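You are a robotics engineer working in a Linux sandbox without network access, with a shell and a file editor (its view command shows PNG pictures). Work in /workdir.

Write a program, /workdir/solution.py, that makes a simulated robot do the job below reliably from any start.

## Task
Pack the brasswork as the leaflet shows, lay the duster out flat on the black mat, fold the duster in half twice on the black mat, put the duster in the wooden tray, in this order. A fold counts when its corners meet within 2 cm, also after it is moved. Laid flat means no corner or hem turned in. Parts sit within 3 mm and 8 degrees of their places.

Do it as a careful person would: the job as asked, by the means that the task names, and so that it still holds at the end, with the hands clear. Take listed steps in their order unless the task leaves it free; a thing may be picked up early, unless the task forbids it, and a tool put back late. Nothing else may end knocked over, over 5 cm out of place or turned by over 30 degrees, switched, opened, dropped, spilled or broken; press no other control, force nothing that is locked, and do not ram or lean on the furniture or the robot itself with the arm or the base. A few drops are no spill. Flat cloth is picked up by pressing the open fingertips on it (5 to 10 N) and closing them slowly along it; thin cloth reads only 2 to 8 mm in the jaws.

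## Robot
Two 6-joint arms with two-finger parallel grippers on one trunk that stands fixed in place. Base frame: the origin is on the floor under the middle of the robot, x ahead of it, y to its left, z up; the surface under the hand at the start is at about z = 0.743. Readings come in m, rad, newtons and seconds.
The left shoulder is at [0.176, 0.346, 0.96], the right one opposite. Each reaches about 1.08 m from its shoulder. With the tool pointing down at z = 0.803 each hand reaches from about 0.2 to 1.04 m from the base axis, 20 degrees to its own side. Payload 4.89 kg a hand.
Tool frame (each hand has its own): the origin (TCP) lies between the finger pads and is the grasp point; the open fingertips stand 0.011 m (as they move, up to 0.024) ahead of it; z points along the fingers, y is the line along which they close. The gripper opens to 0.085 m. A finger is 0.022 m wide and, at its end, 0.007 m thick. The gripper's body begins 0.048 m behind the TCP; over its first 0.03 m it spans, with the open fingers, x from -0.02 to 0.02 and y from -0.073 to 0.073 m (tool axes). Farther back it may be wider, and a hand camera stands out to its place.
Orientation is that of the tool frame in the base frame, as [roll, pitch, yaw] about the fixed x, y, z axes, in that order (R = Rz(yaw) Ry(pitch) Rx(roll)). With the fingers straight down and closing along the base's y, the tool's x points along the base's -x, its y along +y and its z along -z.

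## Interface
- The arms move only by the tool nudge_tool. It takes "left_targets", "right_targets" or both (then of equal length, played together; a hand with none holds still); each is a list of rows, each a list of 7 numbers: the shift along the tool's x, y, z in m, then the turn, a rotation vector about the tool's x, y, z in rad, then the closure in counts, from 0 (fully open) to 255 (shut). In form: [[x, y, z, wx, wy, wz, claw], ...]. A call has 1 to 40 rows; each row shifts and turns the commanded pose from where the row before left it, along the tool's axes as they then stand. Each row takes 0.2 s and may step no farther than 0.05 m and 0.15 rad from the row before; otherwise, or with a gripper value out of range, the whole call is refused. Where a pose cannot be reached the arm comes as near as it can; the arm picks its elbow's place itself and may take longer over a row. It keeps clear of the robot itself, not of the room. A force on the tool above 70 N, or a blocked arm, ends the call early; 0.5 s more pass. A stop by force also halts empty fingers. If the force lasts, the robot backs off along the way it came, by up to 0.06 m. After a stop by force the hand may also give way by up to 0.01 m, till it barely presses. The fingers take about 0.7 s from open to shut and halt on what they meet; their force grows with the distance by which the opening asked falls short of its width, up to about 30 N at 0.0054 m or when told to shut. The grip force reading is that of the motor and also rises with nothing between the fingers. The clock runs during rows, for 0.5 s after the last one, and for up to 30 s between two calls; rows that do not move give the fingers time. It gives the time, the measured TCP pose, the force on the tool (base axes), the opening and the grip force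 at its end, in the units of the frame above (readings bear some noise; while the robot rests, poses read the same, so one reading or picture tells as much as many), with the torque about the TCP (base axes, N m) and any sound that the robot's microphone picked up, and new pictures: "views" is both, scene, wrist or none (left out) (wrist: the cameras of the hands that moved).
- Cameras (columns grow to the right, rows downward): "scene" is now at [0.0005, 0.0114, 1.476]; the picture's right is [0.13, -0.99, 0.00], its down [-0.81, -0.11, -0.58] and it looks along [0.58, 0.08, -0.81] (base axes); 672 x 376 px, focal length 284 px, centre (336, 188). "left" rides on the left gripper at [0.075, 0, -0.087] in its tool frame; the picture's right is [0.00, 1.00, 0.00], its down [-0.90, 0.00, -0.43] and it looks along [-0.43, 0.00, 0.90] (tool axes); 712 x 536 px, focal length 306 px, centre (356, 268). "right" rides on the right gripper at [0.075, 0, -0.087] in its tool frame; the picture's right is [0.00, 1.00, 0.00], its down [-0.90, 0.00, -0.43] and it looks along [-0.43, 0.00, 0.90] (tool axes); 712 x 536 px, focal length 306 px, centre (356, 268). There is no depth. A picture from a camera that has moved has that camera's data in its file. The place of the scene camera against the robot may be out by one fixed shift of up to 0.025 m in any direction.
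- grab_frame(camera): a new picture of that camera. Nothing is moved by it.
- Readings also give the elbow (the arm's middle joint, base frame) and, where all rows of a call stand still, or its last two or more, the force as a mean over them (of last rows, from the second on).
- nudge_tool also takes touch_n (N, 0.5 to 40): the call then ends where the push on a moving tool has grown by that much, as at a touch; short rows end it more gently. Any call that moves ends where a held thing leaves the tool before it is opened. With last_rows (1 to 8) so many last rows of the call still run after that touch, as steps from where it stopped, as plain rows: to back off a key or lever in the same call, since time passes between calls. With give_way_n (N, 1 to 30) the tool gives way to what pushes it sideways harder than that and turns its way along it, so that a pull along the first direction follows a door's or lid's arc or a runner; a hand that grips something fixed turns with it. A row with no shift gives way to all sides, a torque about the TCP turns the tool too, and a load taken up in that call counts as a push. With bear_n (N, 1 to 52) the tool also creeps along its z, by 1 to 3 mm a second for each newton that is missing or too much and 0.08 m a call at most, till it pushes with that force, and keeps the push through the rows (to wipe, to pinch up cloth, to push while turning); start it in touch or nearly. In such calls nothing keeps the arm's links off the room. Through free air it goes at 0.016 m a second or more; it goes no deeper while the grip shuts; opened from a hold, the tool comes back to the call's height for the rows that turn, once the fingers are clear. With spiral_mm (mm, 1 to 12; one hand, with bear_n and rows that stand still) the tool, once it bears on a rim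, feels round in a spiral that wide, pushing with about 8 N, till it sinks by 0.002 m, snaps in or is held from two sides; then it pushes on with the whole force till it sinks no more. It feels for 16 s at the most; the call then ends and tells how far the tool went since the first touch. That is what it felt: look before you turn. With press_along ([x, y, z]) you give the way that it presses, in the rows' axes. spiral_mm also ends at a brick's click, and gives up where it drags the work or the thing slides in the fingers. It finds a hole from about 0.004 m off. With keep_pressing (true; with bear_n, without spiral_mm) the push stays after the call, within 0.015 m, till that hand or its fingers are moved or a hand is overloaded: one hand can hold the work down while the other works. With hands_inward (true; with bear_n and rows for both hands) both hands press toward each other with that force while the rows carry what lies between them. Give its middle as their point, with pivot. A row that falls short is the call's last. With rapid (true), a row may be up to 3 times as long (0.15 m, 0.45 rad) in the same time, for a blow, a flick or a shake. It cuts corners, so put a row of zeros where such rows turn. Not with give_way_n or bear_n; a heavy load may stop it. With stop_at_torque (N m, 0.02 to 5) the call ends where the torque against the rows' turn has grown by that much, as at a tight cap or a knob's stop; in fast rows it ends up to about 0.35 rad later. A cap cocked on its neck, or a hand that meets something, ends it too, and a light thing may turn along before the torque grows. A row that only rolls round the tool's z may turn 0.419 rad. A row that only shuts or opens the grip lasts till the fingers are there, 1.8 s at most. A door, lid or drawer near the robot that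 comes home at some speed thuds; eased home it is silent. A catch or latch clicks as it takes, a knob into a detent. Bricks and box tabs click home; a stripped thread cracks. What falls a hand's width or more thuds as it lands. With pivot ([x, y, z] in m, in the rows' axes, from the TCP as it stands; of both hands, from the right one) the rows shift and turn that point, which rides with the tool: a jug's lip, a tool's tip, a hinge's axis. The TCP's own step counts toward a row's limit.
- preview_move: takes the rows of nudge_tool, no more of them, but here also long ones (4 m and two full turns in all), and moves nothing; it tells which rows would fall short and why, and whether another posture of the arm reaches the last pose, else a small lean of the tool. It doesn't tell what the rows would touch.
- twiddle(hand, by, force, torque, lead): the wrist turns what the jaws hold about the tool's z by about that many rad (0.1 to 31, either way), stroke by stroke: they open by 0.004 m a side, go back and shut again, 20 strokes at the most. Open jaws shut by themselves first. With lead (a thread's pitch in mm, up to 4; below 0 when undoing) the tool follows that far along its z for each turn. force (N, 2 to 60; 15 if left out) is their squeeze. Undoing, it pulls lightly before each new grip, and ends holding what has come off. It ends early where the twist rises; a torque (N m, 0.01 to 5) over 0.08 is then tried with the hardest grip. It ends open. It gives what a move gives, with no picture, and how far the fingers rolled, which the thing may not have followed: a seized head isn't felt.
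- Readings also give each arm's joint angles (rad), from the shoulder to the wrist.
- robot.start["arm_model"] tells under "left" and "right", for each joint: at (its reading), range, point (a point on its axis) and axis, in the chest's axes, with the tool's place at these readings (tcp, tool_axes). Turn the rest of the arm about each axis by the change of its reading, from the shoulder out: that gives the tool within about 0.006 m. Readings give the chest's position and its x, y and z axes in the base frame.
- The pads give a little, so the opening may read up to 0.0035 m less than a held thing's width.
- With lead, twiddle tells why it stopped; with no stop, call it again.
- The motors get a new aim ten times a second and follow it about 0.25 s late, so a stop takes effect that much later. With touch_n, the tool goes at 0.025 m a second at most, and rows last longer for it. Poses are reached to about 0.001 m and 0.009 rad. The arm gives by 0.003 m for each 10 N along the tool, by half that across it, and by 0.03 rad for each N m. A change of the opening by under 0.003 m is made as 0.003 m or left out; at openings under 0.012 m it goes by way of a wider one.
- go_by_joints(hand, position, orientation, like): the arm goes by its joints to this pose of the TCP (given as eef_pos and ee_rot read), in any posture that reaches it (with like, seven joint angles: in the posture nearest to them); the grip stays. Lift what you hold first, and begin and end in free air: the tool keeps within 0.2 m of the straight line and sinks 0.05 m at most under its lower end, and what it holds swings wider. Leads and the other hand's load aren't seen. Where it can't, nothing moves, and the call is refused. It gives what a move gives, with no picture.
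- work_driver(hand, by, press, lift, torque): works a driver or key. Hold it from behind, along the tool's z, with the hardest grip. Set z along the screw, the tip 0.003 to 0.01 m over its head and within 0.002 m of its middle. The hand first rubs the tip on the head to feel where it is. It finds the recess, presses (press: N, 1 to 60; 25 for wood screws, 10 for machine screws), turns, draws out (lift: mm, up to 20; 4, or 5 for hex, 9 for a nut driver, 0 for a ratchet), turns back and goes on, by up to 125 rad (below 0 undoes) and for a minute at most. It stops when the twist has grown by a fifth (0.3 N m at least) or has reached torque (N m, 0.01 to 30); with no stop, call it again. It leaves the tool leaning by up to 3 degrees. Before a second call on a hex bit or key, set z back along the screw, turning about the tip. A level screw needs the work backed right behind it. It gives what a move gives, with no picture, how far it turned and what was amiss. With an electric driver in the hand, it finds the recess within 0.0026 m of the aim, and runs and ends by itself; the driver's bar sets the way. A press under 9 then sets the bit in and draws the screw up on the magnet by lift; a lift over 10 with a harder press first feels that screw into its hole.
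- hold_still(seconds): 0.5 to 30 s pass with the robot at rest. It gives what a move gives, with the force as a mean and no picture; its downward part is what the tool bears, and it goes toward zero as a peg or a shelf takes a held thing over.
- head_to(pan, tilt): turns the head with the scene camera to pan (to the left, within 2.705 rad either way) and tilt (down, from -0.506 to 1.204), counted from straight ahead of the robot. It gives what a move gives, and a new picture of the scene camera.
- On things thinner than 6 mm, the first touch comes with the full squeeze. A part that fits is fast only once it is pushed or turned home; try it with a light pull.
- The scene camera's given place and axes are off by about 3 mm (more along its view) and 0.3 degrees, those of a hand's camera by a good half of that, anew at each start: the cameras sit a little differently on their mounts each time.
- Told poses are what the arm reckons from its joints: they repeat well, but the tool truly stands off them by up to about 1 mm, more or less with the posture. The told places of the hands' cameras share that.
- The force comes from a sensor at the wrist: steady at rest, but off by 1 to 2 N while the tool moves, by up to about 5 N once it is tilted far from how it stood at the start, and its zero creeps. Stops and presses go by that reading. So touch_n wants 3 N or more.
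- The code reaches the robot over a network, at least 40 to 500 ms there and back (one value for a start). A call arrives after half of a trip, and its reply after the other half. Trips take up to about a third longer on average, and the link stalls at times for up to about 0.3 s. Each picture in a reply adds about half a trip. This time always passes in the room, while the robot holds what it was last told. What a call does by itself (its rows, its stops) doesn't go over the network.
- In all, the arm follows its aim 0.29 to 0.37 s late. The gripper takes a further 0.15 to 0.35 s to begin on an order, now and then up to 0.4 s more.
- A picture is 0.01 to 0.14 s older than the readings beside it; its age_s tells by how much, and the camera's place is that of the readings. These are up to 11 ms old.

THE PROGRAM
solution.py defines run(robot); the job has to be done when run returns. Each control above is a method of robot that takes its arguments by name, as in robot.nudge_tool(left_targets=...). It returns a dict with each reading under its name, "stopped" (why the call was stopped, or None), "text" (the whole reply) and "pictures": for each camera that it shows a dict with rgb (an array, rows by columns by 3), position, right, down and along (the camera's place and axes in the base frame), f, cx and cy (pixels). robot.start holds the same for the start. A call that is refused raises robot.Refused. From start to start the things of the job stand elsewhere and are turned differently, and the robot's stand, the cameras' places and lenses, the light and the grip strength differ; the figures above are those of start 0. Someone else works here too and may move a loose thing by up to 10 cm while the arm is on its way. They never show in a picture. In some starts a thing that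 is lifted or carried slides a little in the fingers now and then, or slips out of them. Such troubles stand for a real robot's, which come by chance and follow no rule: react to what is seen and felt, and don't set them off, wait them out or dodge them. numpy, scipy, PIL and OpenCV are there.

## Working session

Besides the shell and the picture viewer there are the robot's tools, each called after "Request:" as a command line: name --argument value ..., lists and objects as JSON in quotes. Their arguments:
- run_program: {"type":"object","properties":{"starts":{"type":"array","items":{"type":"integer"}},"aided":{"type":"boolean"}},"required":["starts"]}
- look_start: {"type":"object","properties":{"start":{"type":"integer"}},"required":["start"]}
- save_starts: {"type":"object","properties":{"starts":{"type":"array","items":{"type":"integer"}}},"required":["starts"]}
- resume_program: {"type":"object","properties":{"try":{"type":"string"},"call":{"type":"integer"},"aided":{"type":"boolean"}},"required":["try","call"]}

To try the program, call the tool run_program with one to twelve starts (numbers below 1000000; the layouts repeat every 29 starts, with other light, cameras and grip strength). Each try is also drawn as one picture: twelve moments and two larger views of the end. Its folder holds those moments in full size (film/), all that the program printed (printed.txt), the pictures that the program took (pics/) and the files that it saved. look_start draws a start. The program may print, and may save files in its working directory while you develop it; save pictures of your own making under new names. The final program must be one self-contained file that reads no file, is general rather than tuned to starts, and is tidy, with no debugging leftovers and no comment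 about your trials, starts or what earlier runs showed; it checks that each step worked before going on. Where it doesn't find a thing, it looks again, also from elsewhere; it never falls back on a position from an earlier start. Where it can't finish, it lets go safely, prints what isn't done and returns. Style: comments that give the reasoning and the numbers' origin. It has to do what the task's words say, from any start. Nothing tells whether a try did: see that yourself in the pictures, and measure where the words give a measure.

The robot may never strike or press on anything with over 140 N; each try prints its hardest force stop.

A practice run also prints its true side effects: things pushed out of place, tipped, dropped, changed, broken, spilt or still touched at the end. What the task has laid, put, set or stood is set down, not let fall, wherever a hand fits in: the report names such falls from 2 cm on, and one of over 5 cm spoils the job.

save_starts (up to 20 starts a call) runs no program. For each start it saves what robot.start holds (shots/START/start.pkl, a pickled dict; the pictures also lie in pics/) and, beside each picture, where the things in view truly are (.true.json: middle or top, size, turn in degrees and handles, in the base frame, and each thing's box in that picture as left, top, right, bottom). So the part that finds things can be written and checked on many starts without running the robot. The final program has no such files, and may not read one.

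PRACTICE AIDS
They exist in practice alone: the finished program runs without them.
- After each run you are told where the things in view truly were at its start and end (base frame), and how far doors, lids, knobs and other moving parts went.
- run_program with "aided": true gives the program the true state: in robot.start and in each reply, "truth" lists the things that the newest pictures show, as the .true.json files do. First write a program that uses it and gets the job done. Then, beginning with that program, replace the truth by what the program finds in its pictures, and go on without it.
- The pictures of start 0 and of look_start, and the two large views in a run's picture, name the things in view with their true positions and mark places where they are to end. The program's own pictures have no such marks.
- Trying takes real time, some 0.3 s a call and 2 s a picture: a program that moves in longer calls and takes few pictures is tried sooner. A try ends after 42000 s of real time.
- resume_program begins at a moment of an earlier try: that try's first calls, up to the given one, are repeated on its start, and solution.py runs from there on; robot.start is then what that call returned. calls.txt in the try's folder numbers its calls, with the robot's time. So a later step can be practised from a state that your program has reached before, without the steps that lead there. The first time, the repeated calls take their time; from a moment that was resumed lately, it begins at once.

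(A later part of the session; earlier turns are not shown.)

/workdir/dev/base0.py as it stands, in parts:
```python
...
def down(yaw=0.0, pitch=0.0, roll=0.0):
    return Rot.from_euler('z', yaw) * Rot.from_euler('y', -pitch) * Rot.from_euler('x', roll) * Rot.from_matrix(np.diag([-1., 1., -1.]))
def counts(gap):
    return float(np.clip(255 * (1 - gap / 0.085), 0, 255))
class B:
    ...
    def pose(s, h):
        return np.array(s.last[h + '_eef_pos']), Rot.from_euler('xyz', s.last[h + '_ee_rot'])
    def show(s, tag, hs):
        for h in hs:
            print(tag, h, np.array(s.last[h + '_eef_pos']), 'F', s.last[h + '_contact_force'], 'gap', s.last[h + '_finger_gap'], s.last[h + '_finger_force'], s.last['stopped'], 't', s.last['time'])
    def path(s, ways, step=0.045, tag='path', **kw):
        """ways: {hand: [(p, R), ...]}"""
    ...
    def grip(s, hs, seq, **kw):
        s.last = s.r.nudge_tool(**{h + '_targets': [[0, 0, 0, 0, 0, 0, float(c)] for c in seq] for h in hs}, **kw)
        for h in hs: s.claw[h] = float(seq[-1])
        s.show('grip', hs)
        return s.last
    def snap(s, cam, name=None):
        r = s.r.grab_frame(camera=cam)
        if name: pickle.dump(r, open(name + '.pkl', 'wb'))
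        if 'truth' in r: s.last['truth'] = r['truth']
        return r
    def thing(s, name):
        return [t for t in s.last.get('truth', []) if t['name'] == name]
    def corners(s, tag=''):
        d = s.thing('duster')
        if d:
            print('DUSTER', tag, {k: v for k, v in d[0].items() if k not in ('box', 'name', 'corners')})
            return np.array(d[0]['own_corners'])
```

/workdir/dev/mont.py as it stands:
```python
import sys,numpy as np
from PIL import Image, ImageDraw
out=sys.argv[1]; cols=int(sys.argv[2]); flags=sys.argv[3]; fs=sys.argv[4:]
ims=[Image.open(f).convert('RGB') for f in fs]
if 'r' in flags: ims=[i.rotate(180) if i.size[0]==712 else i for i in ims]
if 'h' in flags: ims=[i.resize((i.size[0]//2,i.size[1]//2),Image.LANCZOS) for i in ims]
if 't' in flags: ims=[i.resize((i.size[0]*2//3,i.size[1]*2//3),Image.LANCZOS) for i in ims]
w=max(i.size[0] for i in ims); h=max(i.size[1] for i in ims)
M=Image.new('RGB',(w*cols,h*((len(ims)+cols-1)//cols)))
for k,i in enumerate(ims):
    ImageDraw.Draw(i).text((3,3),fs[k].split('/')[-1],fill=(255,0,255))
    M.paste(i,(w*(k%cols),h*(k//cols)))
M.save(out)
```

View /workdir/dev/m.png

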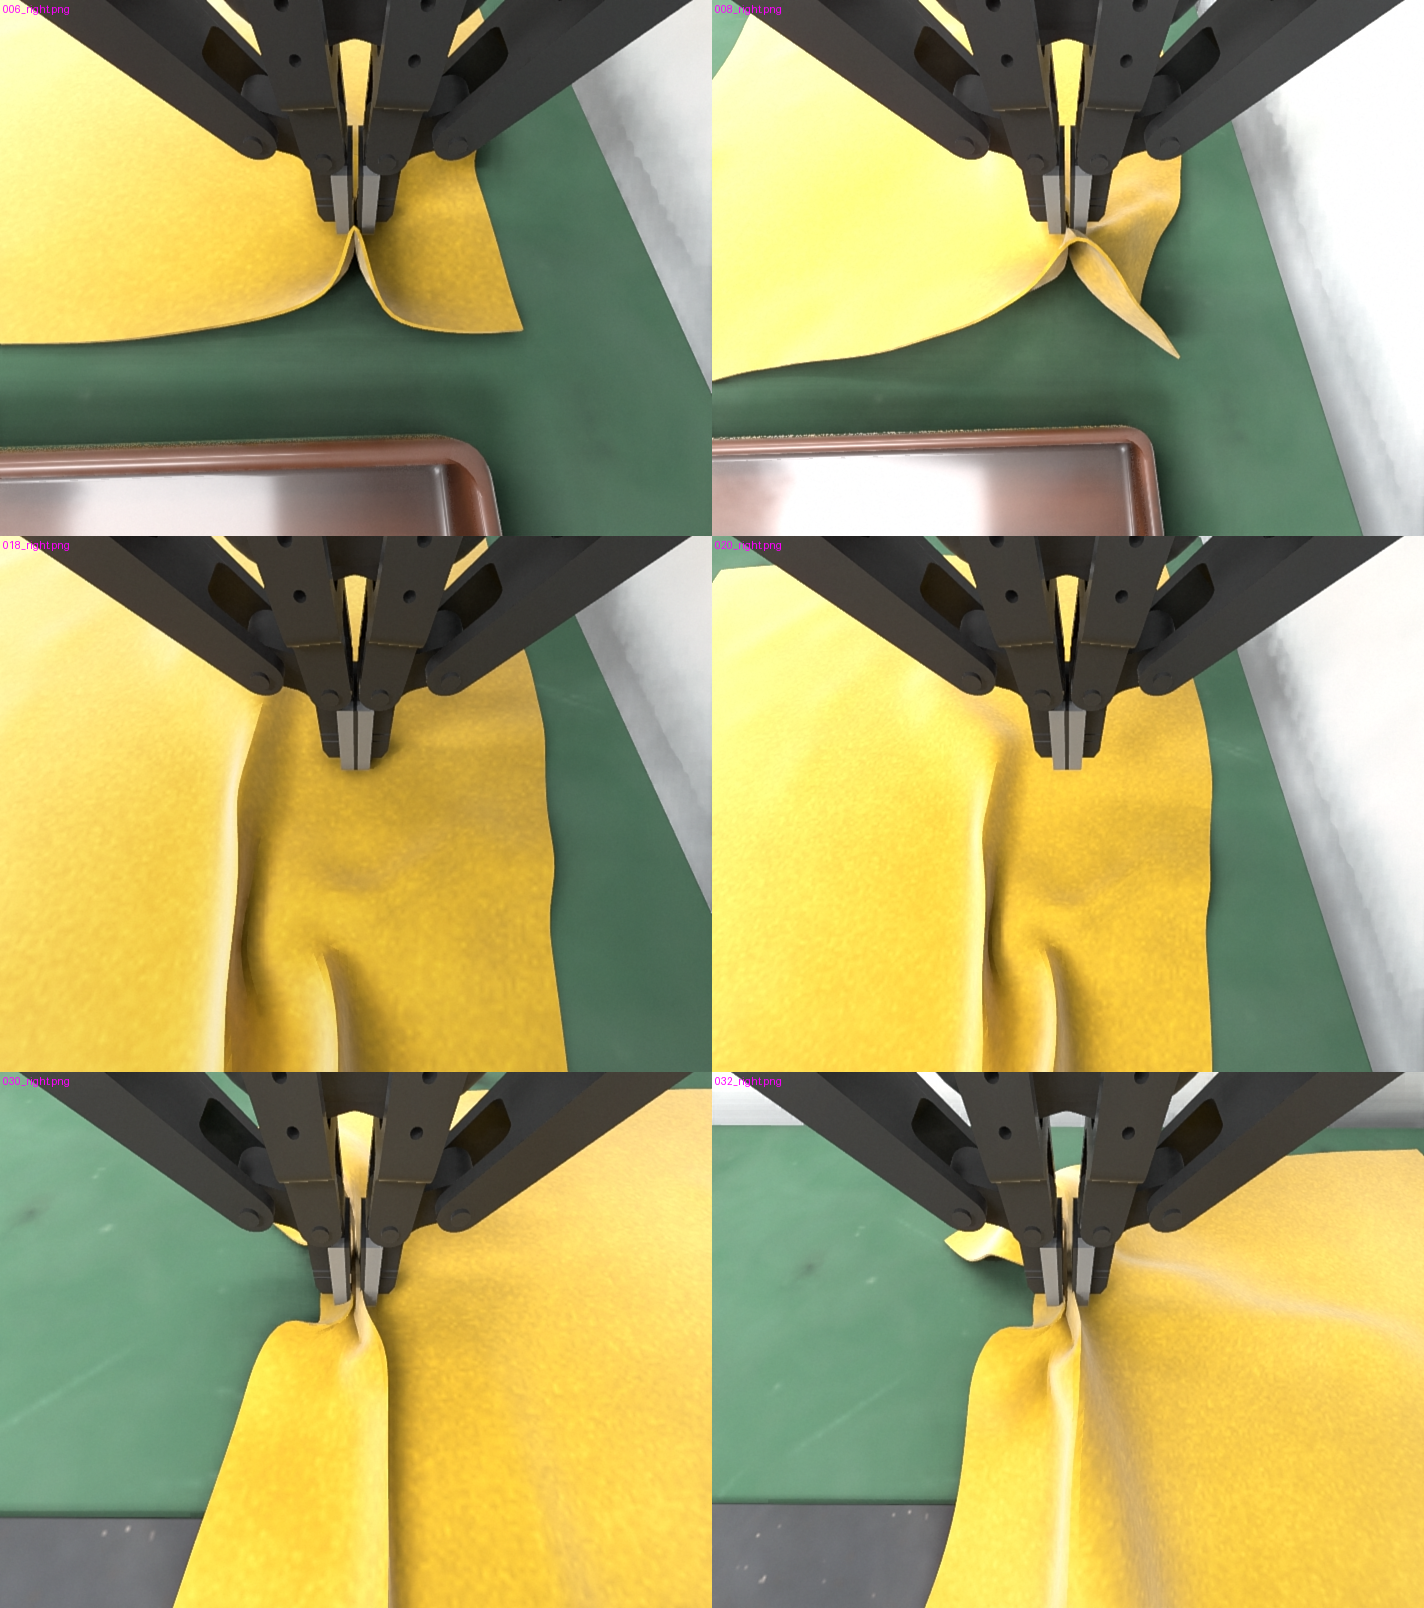

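```bash
cd /workdir; cat > dev/geo.py <<'E'
import numpy as np, cv2, pickle, json, glob
from PIL import Image
def loadpic(path):
    d=json.load(open(path.replace('.png','.json')))
    for k in ('position','right','down','along'): d[k]=np.array(d[k])
    d['rgb']=np.array(Image.open(path).convert('RGB')); return d
def project(c,P):
    D=np.asarray(P,float)-c['position']; z=D@c['along']
    return np.stack([c['cx']+c['f']*(D@c['right'])/z, c['cy']+c['f']*(D@c['down'])/z],-1)
def ortho(c,x0,x1,y0,y1,z,res):
    xs=np.arange(x1,x0,-res); ys=np.arange(y1,y0,-res)
    X,Y=np.meshgrid(xs,ys,indexing='ij')
    uv=project(c,np.stack([X,Y,0*X+z],-1)).astype(np.float32)-0.5
    return cv2.remap(c['rgb'],uv[...,0],uv[...,1],cv2.INTER_LINEAR)
E
python3 - <<'E'
import sys; sys.path.insert(0,'dev')
from geo import *
ims=[]
for i in (22,3,9,24):
    s=pickle.load(open(f'shots/{i}/start.pkl','rb'))
    m=[t for t in json.load(open(f'shots/{i}/pics/000_scene.true.json'))['things'] if t['name']=='black mat'][0]['top']
    im=ortho(s['pictures']['scene'],m[0]-0.4,m[0]+0.7,m[1]-0.8,m[1]+0.8,0.74,0.0025)
    for k in range(0,im.shape[1],40): im[::4,k]=(255,0,0)
    for k in range(0,im.shape[0],40): im[k,::4]=(255,0,0)
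    ims.append(im[:440,:640])
Image.fromarray(np.vstack([np.hstack(ims[:2]),np.hstack(ims[2:])])).save('dev/m.png')
# wall from the skirting on the floor
for i in range(29):
    s=pickle.load(open(f'shots/{i}/start.pkl','rb'))
    print(i,s['left_eef_pos'],s['right_eef_pos'],s['left_ee_rot'],s['head pan, tilt'],s['pictures']['scene']['f'],s['pictures']['left']['f'],s['pictures']['scene']['position'],s['arm_model']['left']['point'][0],s['chest position'])
E
```

```text
0 [0.4676, 0.8118, 1.0472] [0.5587, -0.0487, 1.0655] [3.141, 0.0, -3.141] [0.131, 0.949] 284.4 306.2 [5.000e-04 1.140e-02 1.476e+00] [0.06, 0.42, 0.0] [-0.0, -0.0, 0.9603]
1 [0.605, 0.3914, 0.9977] [0.5439, -0.1374, 1.0445] [-3.142, 0.0, -3.141] [0.059, 0.862] 232.4 306.2 [0.0076 0.0056 1.4839] [0.06, 0.42, 0.0] [0.0, 0.0, 0.9599]
2 [0.623, 0.2028, 0.9876] [0.5076, -0.237, 1.0462] [3.142, 0.0, -3.142] [-0.014, 0.918] 264.9 306.2 [ 3.7000e-03 -1.2000e-03  1.4788e+00] [0.06, 0.42, 0.0] [0.0002, 0.0002, 0.9601]
3 [0.6749, 0.2768, 1.0642] [0.5378, -0.159, 1.0463] [3.141, 0.0, 3.141] [-0.037, 0.85] 306.6 306.2 [ 0.0086 -0.0035  1.4852] [0.06, 0.42, 0.0] [-0.0002, 0.0002, 0.9599]
4 [0.592, 0.5059, 0.9818] [0.6563, -0.1307, 0.9844] [-3.141, 0.0, 3.141] [0.201, 0.955] 266.8 306.2 [-8.0000e-04  1.7300e-02  1.4756e+00] [0.06, 0.42, 0.0] [0.0001, 0.0, 0.9599]
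5 [0.4918, 0.7857, 1.0882] [0.6673, -0.2011, 1.0422] [3.141, 0.002, -3.141] [0.173, 0.888] 263.1 306.2 [0.0046 0.0158 1.4816] [0.06, 0.42, 0.0] [-0.0001, -0.0001, 0.96]
6 [0.548, 0.3291, 1.0337] [0.6145, -0.1572, 1.0116] [3.14, 0.0, 3.136] [0.124, 0.909] 244.0 306.2 [0.0037 0.0111 1.4796] [0.06, 0.42, 0.0] [-0.0, 0.0, 0.96]
7 [0.6183, 0.3994, 0.9859] [0.6133, -0.2168, 1.0556] [-3.141, 0.0, -3.141] [0.068, 0.867] 311.8 306.2 [0.0072 0.0065 1.4835] [0.06, 0.42, 0.0] [-0.0, 0.0001, 0.96]
8 [0.6234, 0.2226, 1.0054] [0.5419, -0.2752, 1.0533] [3.141, 0.0, -3.141] [-0.012, 0.895] 230.5 306.2 [ 5.4000e-03 -1.2000e-03  1.4808e+00] [0.06, 0.42, 0.0] [-0.0, -0.0001, 0.9602]
9 [0.6601, 0.3686, 1.0801] [0.5478, -0.1177, 1.0159] [-3.14, -0.002, 3.136] [0.155, 0.96] 300.4 306.2 [-5.0000e-04  1.3300e-02  1.4753e+00] [0.06, 0.42, 0.0] [-0.0001, -0.0001, 0.9602]
10 [0.6197, 0.3269, 1.0474] [0.5356, -0.1656, 1.0394] [-3.14, 0.004, -3.135] [-0.012, 0.874] 287.8 306.2 [ 7.0000e-03 -1.0000e-03  1.4828e+00] [0.06, 0.42, 0.0] [-0.0, 0.0001, 0.9599]
11 [0.5828, 0.3646, 1.0004] [0.572, -0.2173, 1.069] [3.14, 0.002, -3.138] [0.038, 0.857] 269.7 306.2 [0.0082 0.0036 1.4845] [0.06, 0.42, 0.0] [-0.0, 0.0, 0.9599]
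12 [0.5625, 0.3066, 1.015] [0.6262, -0.1124, 1.0159] [-3.141, 0.0, 3.141] [0.044, 0.881] 298.1 306.2 [0.0064 0.0041 1.4822] [0.06, 0.42, 0.0] [0.0001, 0.0, 0.9601]
13 [0.5852, 0.3211, 1.041] [0.5576, -0.2329, 1.0438] [-3.141, 0.0, -3.141] [-0.031, 0.876] 239.7 306.2 [ 0.0068 -0.0028  1.4826] [0.06, 0.42, 0.0] [-0.0, 0.0001, 0.96]
14 [0.6149, 0.4251, 1.0198] [0.5522, -0.095, 1.0854] [-3.141, 0.0, 3.142] [0.19, 1.002] 251.3 306.2 [-0.0045  0.0157  1.4715] [0.06, 0.42, 0.0] [0.0, -0.0002, 0.96]
15 [0.583, 0.4318, 1.0156] [0.547, -0.1215, 1.0442] [-3.141, 0.002, 3.14] [0.145, 0.93] 301.8 306.2 [0.002  0.0128 1.4778] [0.06, 0.42, 0.0] [-0.0, -0.0, 0.96]
16 [0.6386, 0.2863, 0.9959] [0.6446, -0.3036, 0.9852] [-3.141, 0.0, -3.142] [0.023, 0.937] 256.6 306.2 [0.0022 0.002  1.477 ] [0.06, 0.42, 0.0] [-0.0001, -0.0, 0.9602]
17 [0.4851, 0.7891, 0.986] [0.5566, -0.0653, 1.083] [3.141, 0.0, 3.141] [0.202, 0.953] 283.0 306.2 [-9.0000e-04  1.7500e-02  1.4756e+00] [0.06, 0.42, 0.0] [-0.0, -0.0001, 0.9602]
18 [0.5847, 0.3991, 0.9905] [0.5486, -0.1154, 1.0427] [3.141, 0.0, -3.136] [0.089, 0.902] 269.6 306.2 [0.0045 0.0081 1.4803] [0.06, 0.42, 0.0] [0.0001, -0.0, 0.9599]
19 [0.7066, 0.3062, 1.0314] [0.5226, -0.2034, 1.0662] [3.142, 0.002, 3.141] [0.01, 0.873] 279.9 306.2 [7.200e-03 1.100e-03 1.483e+00] [0.06, 0.42, 0.0] [-0.0001, -0.0001, 0.9599]
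20 [0.6216, 0.2868, 1.0105] [0.6213, -0.2408, 1.0467] [-3.141, 0.0, -3.141] [0.021, 0.864] 235.1 306.2 [0.0077 0.002  1.4839] [0.06, 0.42, 0.0] [-0.0, -0.0003, 0.9597]
21 [0.6676, 0.4483, 1.0734] [0.6723, -0.2645, 1.0724] [-3.141, 0.0, 3.14] [0.059, 0.908] 302.8 306.2 [0.0043 0.0054 1.4797] [0.06, 0.42, 0.0] [0.0, -0.0001, 0.96]
22 [0.4799, 0.7943, 1.0707] [0.5565, -0.0655, 1.0758] [-3.14, 0.0, 3.142] [0.197, 0.953] 271.2 306.2 [-7.0000e-04  1.7000e-02  1.4757e+00] [0.06, 0.42, 0.0] [0.0, -0.0, 0.96]
23 [0.5466, 0.3939, 1.0777] [0.5442, -0.1332, 1.0524] [3.141, 0.0, 3.141] [0.101, 0.836] 302.0 306.2 [0.0092 0.0096 1.4865] [0.06, 0.42, 0.0] [0.0001, -0.0, 0.9599]
24 [0.5103, 0.2313, 1.0476] [0.6657, -0.2661, 1.021] [-3.141, 0.0, 3.14] [0.061, 0.848] 248.2 306.2 [0.0086 0.0057 1.4852] [0.06, 0.42, 0.0] [0.0001, 0.0001, 0.96]
25 [0.5812, 0.3071, 1.0221] [0.5976, -0.2633, 1.0603] [-3.141, 0.0, -3.142] [0.065, 0.927] 288.7 306.2 [0.0029 0.0056 1.478 ] [0.06, 0.42, 0.0] [0.0, -0.0, 0.96]
26 [0.5088, 0.3688, 1.0607] [0.6416, -0.0808, 0.99] [-3.14, 0.0, 3.141] [0.129, 1.021] 251.3 306.2 [-0.0053  0.0106  1.47  ] [0.06, 0.42, 0.0] [0.0, -0.0001, 0.9597]
27 [0.4793, 0.7941, 1.0682] [0.5514, -0.1039, 1.0163] [-3.141, 0.0, -3.14] [0.108, 0.869] 241.9 306.2 [0.0068 0.0101 1.4834] [0.06, 0.42, 0.0] [0.0001, -0.0, 0.96]
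28 [0.5386, 0.3061, 1.0076] [0.5921, -0.1925, 0.9876] [3.141, 0.0, 3.142] [0.026, 0.906] 311.5 306.2 [0.0046 0.0024 1.48  ] [0.06, 0.42, 0.0] [-0.0, -0.0001, 0.9599]
```

View /workdir/dev/m.png

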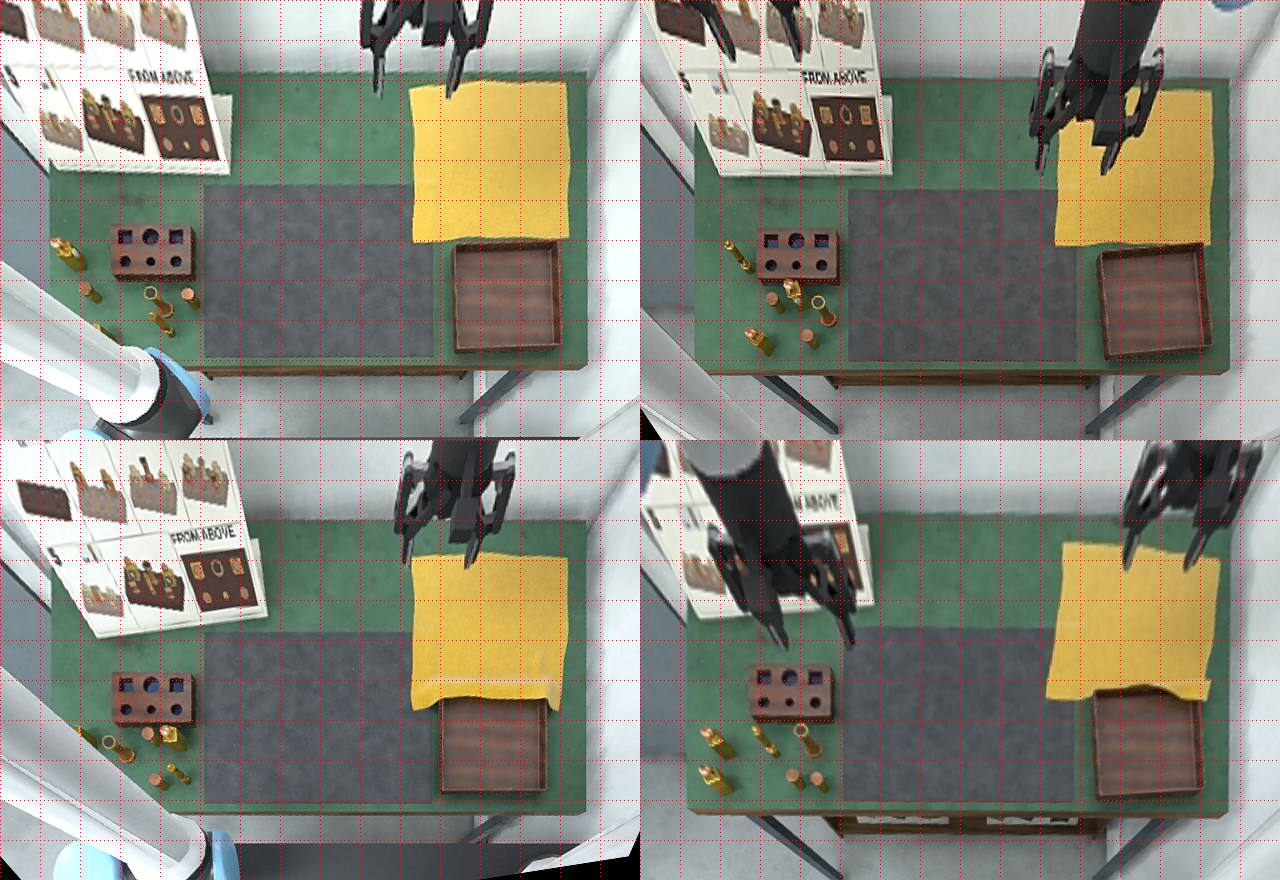

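```bash
cd /workdir; cat >> dev/base0.py <<'E'

def pinch(b, spots, gap=0.085, f=7, n=12, shift=None, pics=False):
    """spots: {hand: (xy, rot)}; shift: {hand: xy vector travelled while closing}"""
    hs = list(spots)
    for h in hs: b.claw[h] = counts(gap)
    b.path({h: [([*spots[h][0], 0.83], spots[h][1]), ([*spots[h][0], 0.772], spots[h][1])] for h in hs}, tag='over')
    c0 = counts(gap)
    b.grip(hs, [c0] * 8, bear_n=f)
    rows = {}
    for h in hs:
        d = np.zeros(3) if shift is None else spots[h][1].inv().apply([*shift[h], 0]) / n
        rows[h + '_targets'] = [[*map(float, d), 0, 0, 0, float(c)] for c in np.linspace(c0, 255, n + 1)[1:]]
        b.claw[h] = 255
    b.last = b.r.nudge_tool(**rows, bear_n=f)
    b.show('pinched', hs); b.corners()
    if pics:
        for h in hs: b.snap(h)
def rel(b, d, step=0.03, **kw):
    return b.path({h: [(b.pose(h)[0] + np.array(v), None)] for h, v in d.items()}, step=step, **kw)
def look(b, m):
    b.path({L: [(b.pose(L)[0] * [1, 1, 0] + [0, 0, 0.85], None), ([m[0] - 0.1, m[1] + 0.42, 1.0], down())], R: [(b.pose(R)[0] * [1, 1, 0] + [0, 0, 0.85], None), ([m[0] + 0.05, m[1] - 0.08, 1.08], down(0, -0.25))]}, tag='look')
    b.snap(R); b.corners('look')
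E
cat dev/base0.py > solution.py; cat >> solution.py <<'E'

def run(robot):
    b = B(robot)
    C = b.corners()[:, :2]
    m = np.array(b.thing('black mat')[0]['top'])
    e = (C[3] - C[0]) / np.linalg.norm(C[3] - C[0]); n = np.array([e[1], -e[0]])
    if m[0] < 0.5:
        a, c = C[0] + 0.035 * e + 0.02 * n, C[3] - 0.035 * e + 0.02 * n
        b.claw = {L: 255, R: 255}
        b.path({L: [([0.45, 0.2, 1.0], down()), ([*a, 0.9], down()), ([*a, 0.778], down())], R: [([*c, 0.95], down()), ([*c, 0.9], down()), ([*c, 0.775], down())]})
        b.grip([L, R], [255] * 6, bear_n=7)
        d = np.array([m[0], m[1] + 0.17]) - (a + c) / 2
        for k in range(3):
            rel(b, {L: [*d / 3, 0], R: [*d / 3, 0]}, step=0.015, bear_n=7)
            b.corners(k)
            b.snap('scene')
    else:
        a, c = C[0] + 0.07 * e + 0.06 * n, C[3] - 0.035 * e + 0.06 * n
        a = np.array([0.65, C[0][1] - 0.06])
        b.path({L: [([0.45, 0.2, 1.0], down()), ([*a, 0.9], down())], R: [([*c, 0.95], down()), ([*c, 0.9], down())]})
        pinch(b, {L: (a, down()), R: (c, down())}, pics=True)
        rel(b, {L: [0, 0, 0.04], R: [0, 0, 0.04]})
        d = np.array([m[0] + 0.035, m[1] + 0.1]) - (a + c) / 2
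        for k in range(2):
            rel(b, {L: [*d / 2, 0], R: [*d / 2, 0]}, step=0.025)
            b.corners(k)
            b.snap('scene')
        rel(b, {L: [0, 0, -0.032], R: [0, 0, -0.032]})
        b.grip([L, R], [100, 0])
    look(b, m)
E
```

```text
(no output)
```

Request:
run_program --starts '[9,4]' --aided true

```text
start 9: the program ran to its end; ended at 19 s after 10 calls; force stops 0; side effects: none; picture: runs/007_start9/film.png
truly, at the start (base frame, m): engine lamp middle [0.421, 0.66, 0.773], turned 98.0 degrees; safety valve middle [0.392, 0.568, 0.769], turned 82.0 degrees; engine lamp middle [0.418, 0.438, 0.773], turned 93.0 degrees; grease cup middle [0.426, 0.496, 0.758], turned 85.0 degrees; whistle middle [0.33, 0.421, 0.777], turned 167.0 degrees; grease cup middle [0.318, 0.478, 0.758], turned -70.0 degrees; duster middle [0.695, -0.319, 0.745], its own corners [[0.501, -0.133, 0.744], [0.502, -0.489, 0.741], [0.878, -0.511, 0.741], [0.879, -0.128, 0.741]], 100% lying open; black mat top [0.485, 0.1, 0.743], turned 90.0 degrees; brass tray top [0.42, -0.32, 0.745], turned -90.0 degrees; leaflet middle [0.801, 0.444, 0.873], turned -83.0 degrees; wooden tray middle [0.42, -0.32, 0.754], turned -90.0 degrees; carrying block middle [0.52, 0.495, 0.752], turned -90.0 degrees
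truly, at the end (base frame, m): engine lamp middle [0.421, 0.66, 0.773], turned 98.0 degrees; safety valve middle [0.392, 0.568, 0.769], turned 82.0 degrees; engine lamp middle [0.418, 0.438, 0.773], turned 93.0 degrees; grease cup middle [0.426, 0.496, 0.758], turned 85.0 degrees; whistle middle [0.33, 0.421, 0.777], turned 167.0 degrees; grease cup middle [0.318, 0.478, 0.758], turned -70.0 degrees; duster middle [0.508, 0.087, 0.744], its own corners [[0.308, 0.278, 0.744], [0.326, -0.102, 0.744], [0.702, -0.095, 0.744], [0.674, 0.286, 0.744]], 100% lying open; black mat top [0.485, 0.1, 0.743], turned 90.0 degrees; brass tray top [0.42, -0.32, 0.745], turned -90.0 degrees; carrying block middle [0.52, 0.495, 0.752], turned -90.0 degrees
DUSTER  {'centre': [0.695, -0.319, 0.745], 'top_z': 0.776, 'own_corners': [[0.501, -0.133, 0.744], [0.502, -0.489, 0.741], [0.878, -0.511, 0.741], [0.879, -0.128, 0.741]], 'lies_open': 1.0}
path left [ 0.5364 -0.1526  0.7774] F [0.3, 0.3, 0.6] gap 0.0 21.7 None t 4.6
path right [ 0.8448 -0.1489  0.775 ] F [-0.6, 0.1, -0.2] gap 0.0 24.1 None t 4.6
grip left [ 0.5367 -0.1525  0.7682] F [-1.4, 1.3, 8.7] gap 0.0 20.9 None t 6.6
grip right [ 0.8453 -0.1488  0.7653] F [-1.6, -0.1, 8.1] gap 0.0 23.3 None t 6.6
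path left [ 0.4701 -0.0137  0.7684] F [3.4, -5.2, 7.5] gap 0.0 21.3 None t 9.6
path right [ 0.7778 -0.01    0.7652] F [1.4, -2.2, 8.0] gap 0.0 23.6 None t 9.6
DUSTER 0 {'centre': [0.638, -0.184, 0.745], 'top_z': 0.771, 'own_corners': [[0.436, 0.004, 0.744], [0.466, -0.366, 0.746], [0.826, -0.37, 0.741], [0.812, 0.01, 0.741]], 'lies_open': 0.98}
path left [0.4024 0.1274 0.7683] F [3.1, -5.6, 7.4] gap 0.0 21.2 None t 12.8
path right [0.7096 0.1295 0.7653] F [2.1, -4.0, 7.0] gap 0.0 23.3 None t 12.8
DUSTER 1 {'centre': [0.572, -0.044, 0.746], 'top_z': 0.772, 'own_corners': [[0.369, 0.146, 0.744], [0.398, -0.225, 0.763], [0.762, -0.229, 0.741], [0.743, 0.15, 0.741]], 'lies_open': 0.98}
path left [0.3342 0.2685 0.7683] F [3.3, -5.5, 8.5] gap 0.0 21.2 None t 16.0
path right [0.6415 0.2686 0.7684] F [1.7, -4.7, 6.2] gap 0.0 23.2 None t 16.0
DUSTER 2 {'centre': [0.508, 0.087, 0.744], 'top_z': 0.75, 'own_corners': [[0.305, 0.278, 0.744], [0.326, -0.102, 0.744], [0.702, -0.095, 0.744], [0.673, 0.286, 0.744]], 'lies_open': 1.0}
look left [0.385  0.5193 0.999 ] F [0.4, -0.2, 0.1] gap 0.0 21.3 None t 19.1
look right [0.5355 0.0203 1.075 ] F [0.2, 0.8, -0.1] gap 0.0 23.3 None t 19.1
DUSTER look {'centre': [0.508, 0.087, 0.744], 'top_z': 0.75, 'own_corners': [[0.308, 0.278, 0.744], [0.326, -0.102, 0.744], [0.702, -0.095, 0.744], [0.674, 0.286, 0.744]], 'lies_open': 1.0}

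start 4: the program ran to its end; ended at 25 s after 15 calls; force stops 0; side effects: none; picture: runs/007_start4/film.png
truly, at the start (base frame, m): engine lamp middle [0.419, 0.571, 0.773], turned 125.0 degrees; safety valve middle [0.44, 0.414, 0.769], turned 178.0 degrees; engine lamp middle [0.485, 0.655, 0.773], turned -94.0 degrees; grease cup middle [0.354, 0.447, 0.758], turned -2.0 degrees; grease cup middle [0.46, 0.498, 0.758], turned 38.0 degrees; duster middle [0.732, -0.321, 0.745], its own corners [[0.533, -0.141, 0.744], [0.544, -0.498, 0.741], [0.921, -0.507, 0.741], [0.911, -0.125, 0.741]], 100% lying open; black mat top [0.535, 0.1, 0.743], turned 90.0 degrees; brass tray top [0.47, -0.32, 0.745], turned -90.0 degrees; carrying block middle [0.57, 0.495, 0.752], turned -90.0 degrees; leaflet middle [0.889, 0.449, 0.873], turned -87.0 degrees; wooden tray middle [0.47, -0.32, 0.754], turned -90.0 degrees
truly, at the end (base frame, m): engine lamp middle [0.419, 0.571, 0.773], turned 125.0 degrees; safety valve middle [0.44, 0.414, 0.769], turned 178.0 degrees; engine lamp middle [0.485, 0.655, 0.773], turned -94.0 degrees; grease cup middle [0.354, 0.447, 0.758], turned -2.0 degrees; whistle middle [0.37, 0.663, 0.777], turned 171.0 degrees; grease cup middle [0.46, 0.498, 0.758], turned 38.0 degrees; duster middle [0.74, -0.312, 0.746], its own corners [[0.537, -0.139, 0.744], [0.562, -0.498, 0.741], [0.94, -0.481, 0.741], [0.908, -0.134, 0.741]], 95% lying open; black mat top [0.535, 0.1, 0.743], turned 90.0 degrees; brass tray top [0.47, -0.32, 0.745], turned -90.0 degrees; carrying block middle [0.57, 0.495, 0.752], turned -90.0 degrees
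7
path right [ 0.8787 -0.187   0.9001] F [-0.3, 0.2, 0.3] gap 0.0851 0.1 None t 4.7
over left [ 0.6516 -0.2012  0.7729] F [0.0, -0.1, -0.1] gap 0.0851 0.1 None t 6.2
over right [ 0.8788 -0.1861  0.7723] F [-0.3, -0.3, -0.1] gap 0.0851 0.1 None t 6.2
grip left [ 0.6512 -0.2011  0.7546] F [-1.5, 0.8, 8.8] gap 0.0855 0.2 None t 8.6
grip right [ 0.8785 -0.1859  0.7524] F [-0.4, -0.3, 3.5] gap 0.0851 0.2 None t 8.6
pinched left [ 0.652  -0.1996  0.7666] F [0.2, 0.5, 1.0] gap 0.0426 0.4 stopped in row 6 (left hand): the held thing left the tool; the commanded pose is now the measured one t 12.0
pinched right [ 0.8792 -0.1855  0.7634] F [0.1, -0.7, 3.8] gap 0.0426 1.1 stopped in row 6 (left hand): the held thing left the tool; the commanded pose is now the measured one t 12.0
DUSTER  {'centre': [0.74, -0.313, 0.746], 'top_z': 0.771, 'own_corners': [[0.537, -0.139, 0.745], [0.562, -0.498, 0.741], [0.94, -0.481, 0.741], [0.911, -0.146, 0.741]], 'lies_open': 0.94}
path left [ 0.6519 -0.1996  0.8058] F [-0.4, -0.6, 0.2] gap 0.0 26.8 None t 14.0
path right [ 0.8791 -0.1854  0.8011] F [-0.4, -0.6, -0.5] gap 0.0 26.4 None t 14.0
path left [ 0.5545 -0.0028  0.8066] F [0.1, -0.2, 0.5] gap 0.0 26.8 None t 16.6
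path right [0.7816 0.0113 0.8014] F [-0.1, -0.7, -0.1] gap 0.0 26.2 None t 16.6
DUSTER 0 {'centre': [0.74, -0.312, 0.746], 'top_z': 0.771, 'own_corners': [[0.537, -0.139, 0.744], [0.562, -0.498, 0.741], [0.94, -0.481, 0.741], [0.908, -0.134, 0.741]], 'lies_open': 0.95}
path left [0.4571 0.1944 0.8075] F [-0.6, -1.0, 0.4] gap 0.0 26.2 None t 19.2
path right [0.6844 0.2087 0.8016] F [0.0, -0.9, 0.1] gap 0.0 26.1 None t 19.2
DUSTER 1 {'centre': [0.74, -0.312, 0.746], 'top_z': 0.771, 'own_corners': [[0.537, -0.139, 0.744], [0.562, -0.498, 0.741], [0.94, -0.481, 0.741], [0.908, -0.134, 0.741]], 'lies_open': 0.95}
path left [0.4572 0.1944 0.7754] F [-0.2, -0.3, 0.5] gap 0.0 26.1 None t 20.4
path right [0.6848 0.2089 0.7698] F [0.2, -0.3, 0.3] gap 0.0 25.6 None t 20.4
grip left [0.4571 0.1944 0.7753] F [-0.1, -0.4, 0.1] gap 0.0851 0.1 None t 22.6
grip right [0.6848 0.2089 0.7698] F [0.0, -0.5, 0.4] gap 0.0851 0.1 None t 22.6
look left [0.435  0.5193 1.0001] F [0.1, -0.3, -0.2] gap 0.0851 0.1 None t 25.3
look right [0.5849 0.0199 1.0808] F [-0.6, -0.6, -0.2] gap 0.0851 0.0 None t 25.3
DUSTER look {'centre': [0.74, -0.312, 0.746], 'top_z': 0.771, 'own_corners': [[0.537, -0.139, 0.744], [0.562, -0.498, 0.741], [0.94, -0.481, 0.741], [0.908, -0.134, 0.741]], 'lies_open': 0.95}
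```

```bash
cd /workdir; for D in $(ls -d runs/*_start* | tail -2); do ls -la --time-style=full-iso $D/printed.txt; cut -c1-220 $D/printed.txt; done; python3 dev/mont.py dev/m.png 3 rt $(for D in $(ls -d runs/*_start* | tail -2); do ls $D/pics/*.png | sed -n '4,$p'; done)
```

```text
-rw-r--r-- 1 agent agent 2768 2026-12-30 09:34:42.313339317 +0000 runs/007_start4/printed.txt
DUSTER  {'centre': [0.732, -0.321, 0.745], 'top_z': 0.771, 'own_corners': [[0.533, -0.141, 0.744], [0.544, -0.498, 0.741], [0.921, -0.507, 0.741], [0.911, -0.125, 0.741]], 'lies_open': 1.0}
path left [ 0.6495 -0.2013  0.8999] F [0.4, 0.3, 0.5] gap 0.0851 0.0 None t 4.7
path right [ 0.8787 -0.187   0.9001] F [-0.3, 0.2, 0.3] gap 0.0851 0.1 None t 4.7
over left [ 0.6516 -0.2012  0.7729] F [0.0, -0.1, -0.1] gap 0.0851 0.1 None t 6.2
over right [ 0.8788 -0.1861  0.7723] F [-0.3, -0.3, -0.1] gap 0.0851 0.1 None t 6.2
grip left [ 0.6512 -0.2011  0.7546] F [-1.5, 0.8, 8.8] gap 0.0855 0.2 None t 8.6
grip right [ 0.8785 -0.1859  0.7524] F [-0.4, -0.3, 3.5] gap 0.0851 0.2 None t 8.6
pinched left [ 0.652  -0.1996  0.7666] F [0.2, 0.5, 1.0] gap 0.0426 0.4 stopped in row 6 (left hand): the held thing left the tool; the commanded pose is now the measured one t 12.0
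pinched right [ 0.8792 -0.1855  0.7634] F [0.1, -0.7, 3.8] gap 0.0426 1.1 stopped in row 6 (left hand): the held thing left the tool; the commanded pose is now the measured one t 12.0
DUSTER  {'centre': [0.74, -0.313, 0.746], 'top_z': 0.771, 'own_corners': [[0.537, -0.139, 0.745], [0.562, -0.498, 0.741], [0.94, -0.481, 0.741], [0.911, -0.146, 0.741]], 'lies_open': 0.94}
path left [ 0.6519 -0.1996  0.8058] F [-0.4, -0.6, 0.2] gap 0.0 26.8 None t 14.0
path right [ 0.8791 -0.1854  0.8011] F [-0.4, -0.6, -0.5] gap 0.0 26.4 None t 14.0
path left [ 0.5545 -0.0028  0.8066] F [0.1, -0.2, 0.5] gap 0.0 26.8 None t 16.6
path right [0.7816 0.0113 0.8014] F [-0.1, -0.7, -0.1] gap 0.0 26.2 None t 16.6
DUSTER 0 {'centre': [0.74, -0.312, 0.746], 'top_z': 0.771, 'own_corners': [[0.537, -0.139, 0.744], [0.562, -0.498, 0.741], [0.94, -0.481, 0.741], [0.908, -0.134, 0.741]], 'lies_open': 0.95}
path left [0.4571 0.1944 0.8075] F [-0.6, -1.0, 0.4] gap 0.0 26.2 None t 19.2
path right [0.6844 0.2087 0.8016] F [0.0, -0.9, 0.1] gap 0.0 26.1 None t 19.2
DUSTER 1 {'centre': [0.74, -0.312, 0.746], 'top_z': 0.771, 'own_corners': [[0.537, -0.139, 0.744], [0.562, -0.498, 0.741], [0.94, -0.481, 0.741], [0.908, -0.134, 0.741]], 'lies_open': 0.95}
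path left [0.4572 0.1944 0.7754] F [-0.2, -0.3, 0.5] gap 0.0 26.1 None t 20.4
path right [0.6848 0.2089 0.7698] F [0.2, -0.3, 0.3] gap 0.0 25.6 None t 20.4
grip left [0.4571 0.1944 0.7753] F [-0.1, -0.4, 0.1] gap 0.0851 0.1 None t 22.6
grip right [0.6848 0.2089 0.7698] F [0.0, -0.5, 0.4] gap 0.0851 0.1 None t 22.6
look left [0.435  0.5193 1.0001] F [0.1, -0.3, -0.2] gap 0.0851 0.1 None t 25.3
look right [0.5849 0.0199 1.0808] F [-0.6, -0.6, -0.2] gap 0.0851 0.0 None t 25.3
DUSTER look {'centre': [0.74, -0.312, 0.746], 'top_z': 0.771, 'own_corners': [[0.537, -0.139, 0.744], [0.562, -0.498, 0.741], [0.94, -0.481, 0.741], [0.908, -0.134, 0.741]], 'lies_open': 0.95}
-rw-r--r-- 1 agent agent 1887 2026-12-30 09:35:17.285337746 +0000 runs/007_start9/printed.txt
DUSTER  {'centre': [0.695, -0.319, 0.745], 'top_z': 0.776, 'own_corners': [[0.501, -0.133, 0.744], [0.502, -0.489, 0.741], [0.878, -0.511, 0.741], [0.879, -0.128, 0.741]], 'lies_open': 1.0}
path left [ 0.5364 -0.1526  0.7774] F [0.3, 0.3, 0.6] gap 0.0 21.7 None t 4.6
path right [ 0.8448 -0.1489  0.775 ] F [-0.6, 0.1, -0.2] gap 0.0 24.1 None t 4.6
grip left [ 0.5367 -0.1525  0.7682] F [-1.4, 1.3, 8.7] gap 0.0 20.9 None t 6.6
grip right [ 0.8453 -0.1488  0.7653] F [-1.6, -0.1, 8.1] gap 0.0 23.3 None t 6.6
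path left [ 0.4701 -0.0137  0.7684] F [3.4, -5.2, 7.5] gap 0.0 21.3 None t 9.6
path right [ 0.7778 -0.01    0.7652] F [1.4, -2.2, 8.0] gap 0.0 23.6 None t 9.6
DUSTER 0 {'centre': [0.638, -0.184, 0.745], 'top_z': 0.771, 'own_corners': [[0.436, 0.004, 0.744], [0.466, -0.366, 0.746], [0.826, -0.37, 0.741], [0.812, 0.01, 0.741]], 'lies_open': 0.98}
path left [0.4024 0.1274 0.7683] F [3.1, -5.6, 7.4] gap 0.0 21.2 None t 12.8
path right [0.7096 0.1295 0.7653] F [2.1, -4.0, 7.0] gap 0.0 23.3 None t 12.8
DUSTER 1 {'centre': [0.572, -0.044, 0.746], 'top_z': 0.772, 'own_corners': [[0.369, 0.146, 0.744], [0.398, -0.225, 0.763], [0.762, -0.229, 0.741], [0.743, 0.15, 0.741]], 'lies_open': 0.98}
path left [0.3342 0.2685 0.7683] F [3.3, -5.5, 8.5] gap 0.0 21.2 None t 16.0
path right [0.6415 0.2686 0.7684] F [1.7, -4.7, 6.2] gap 0.0 23.2 None t 16.0
DUSTER 2 {'centre': [0.508, 0.087, 0.744], 'top_z': 0.75, 'own_corners': [[0.305, 0.278, 0.744], [0.326, -0.102, 0.744], [0.702, -0.095, 0.744], [0.673, 0.286, 0.744]], 'lies_open': 1.0}
look left [0.385  0.5193 0.999 ] F [0.4, -0.2, 0.1] gap 0.0 21.3 None t 19.1
look right [0.5355 0.0203 1.075 ] F [0.2, 0.8, -0.1] gap 0.0 23.3 None t 19.1
DUSTER look {'centre': [0.508, 0.087, 0.744], 'top_z': 0.75, 'own_corners': [[0.308, 0.278, 0.744], [0.326, -0.102, 0.744], [0.702, -0.095, 0.744], [0.674, 0.286, 0.744]], 'lies_open': 1.0}
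```

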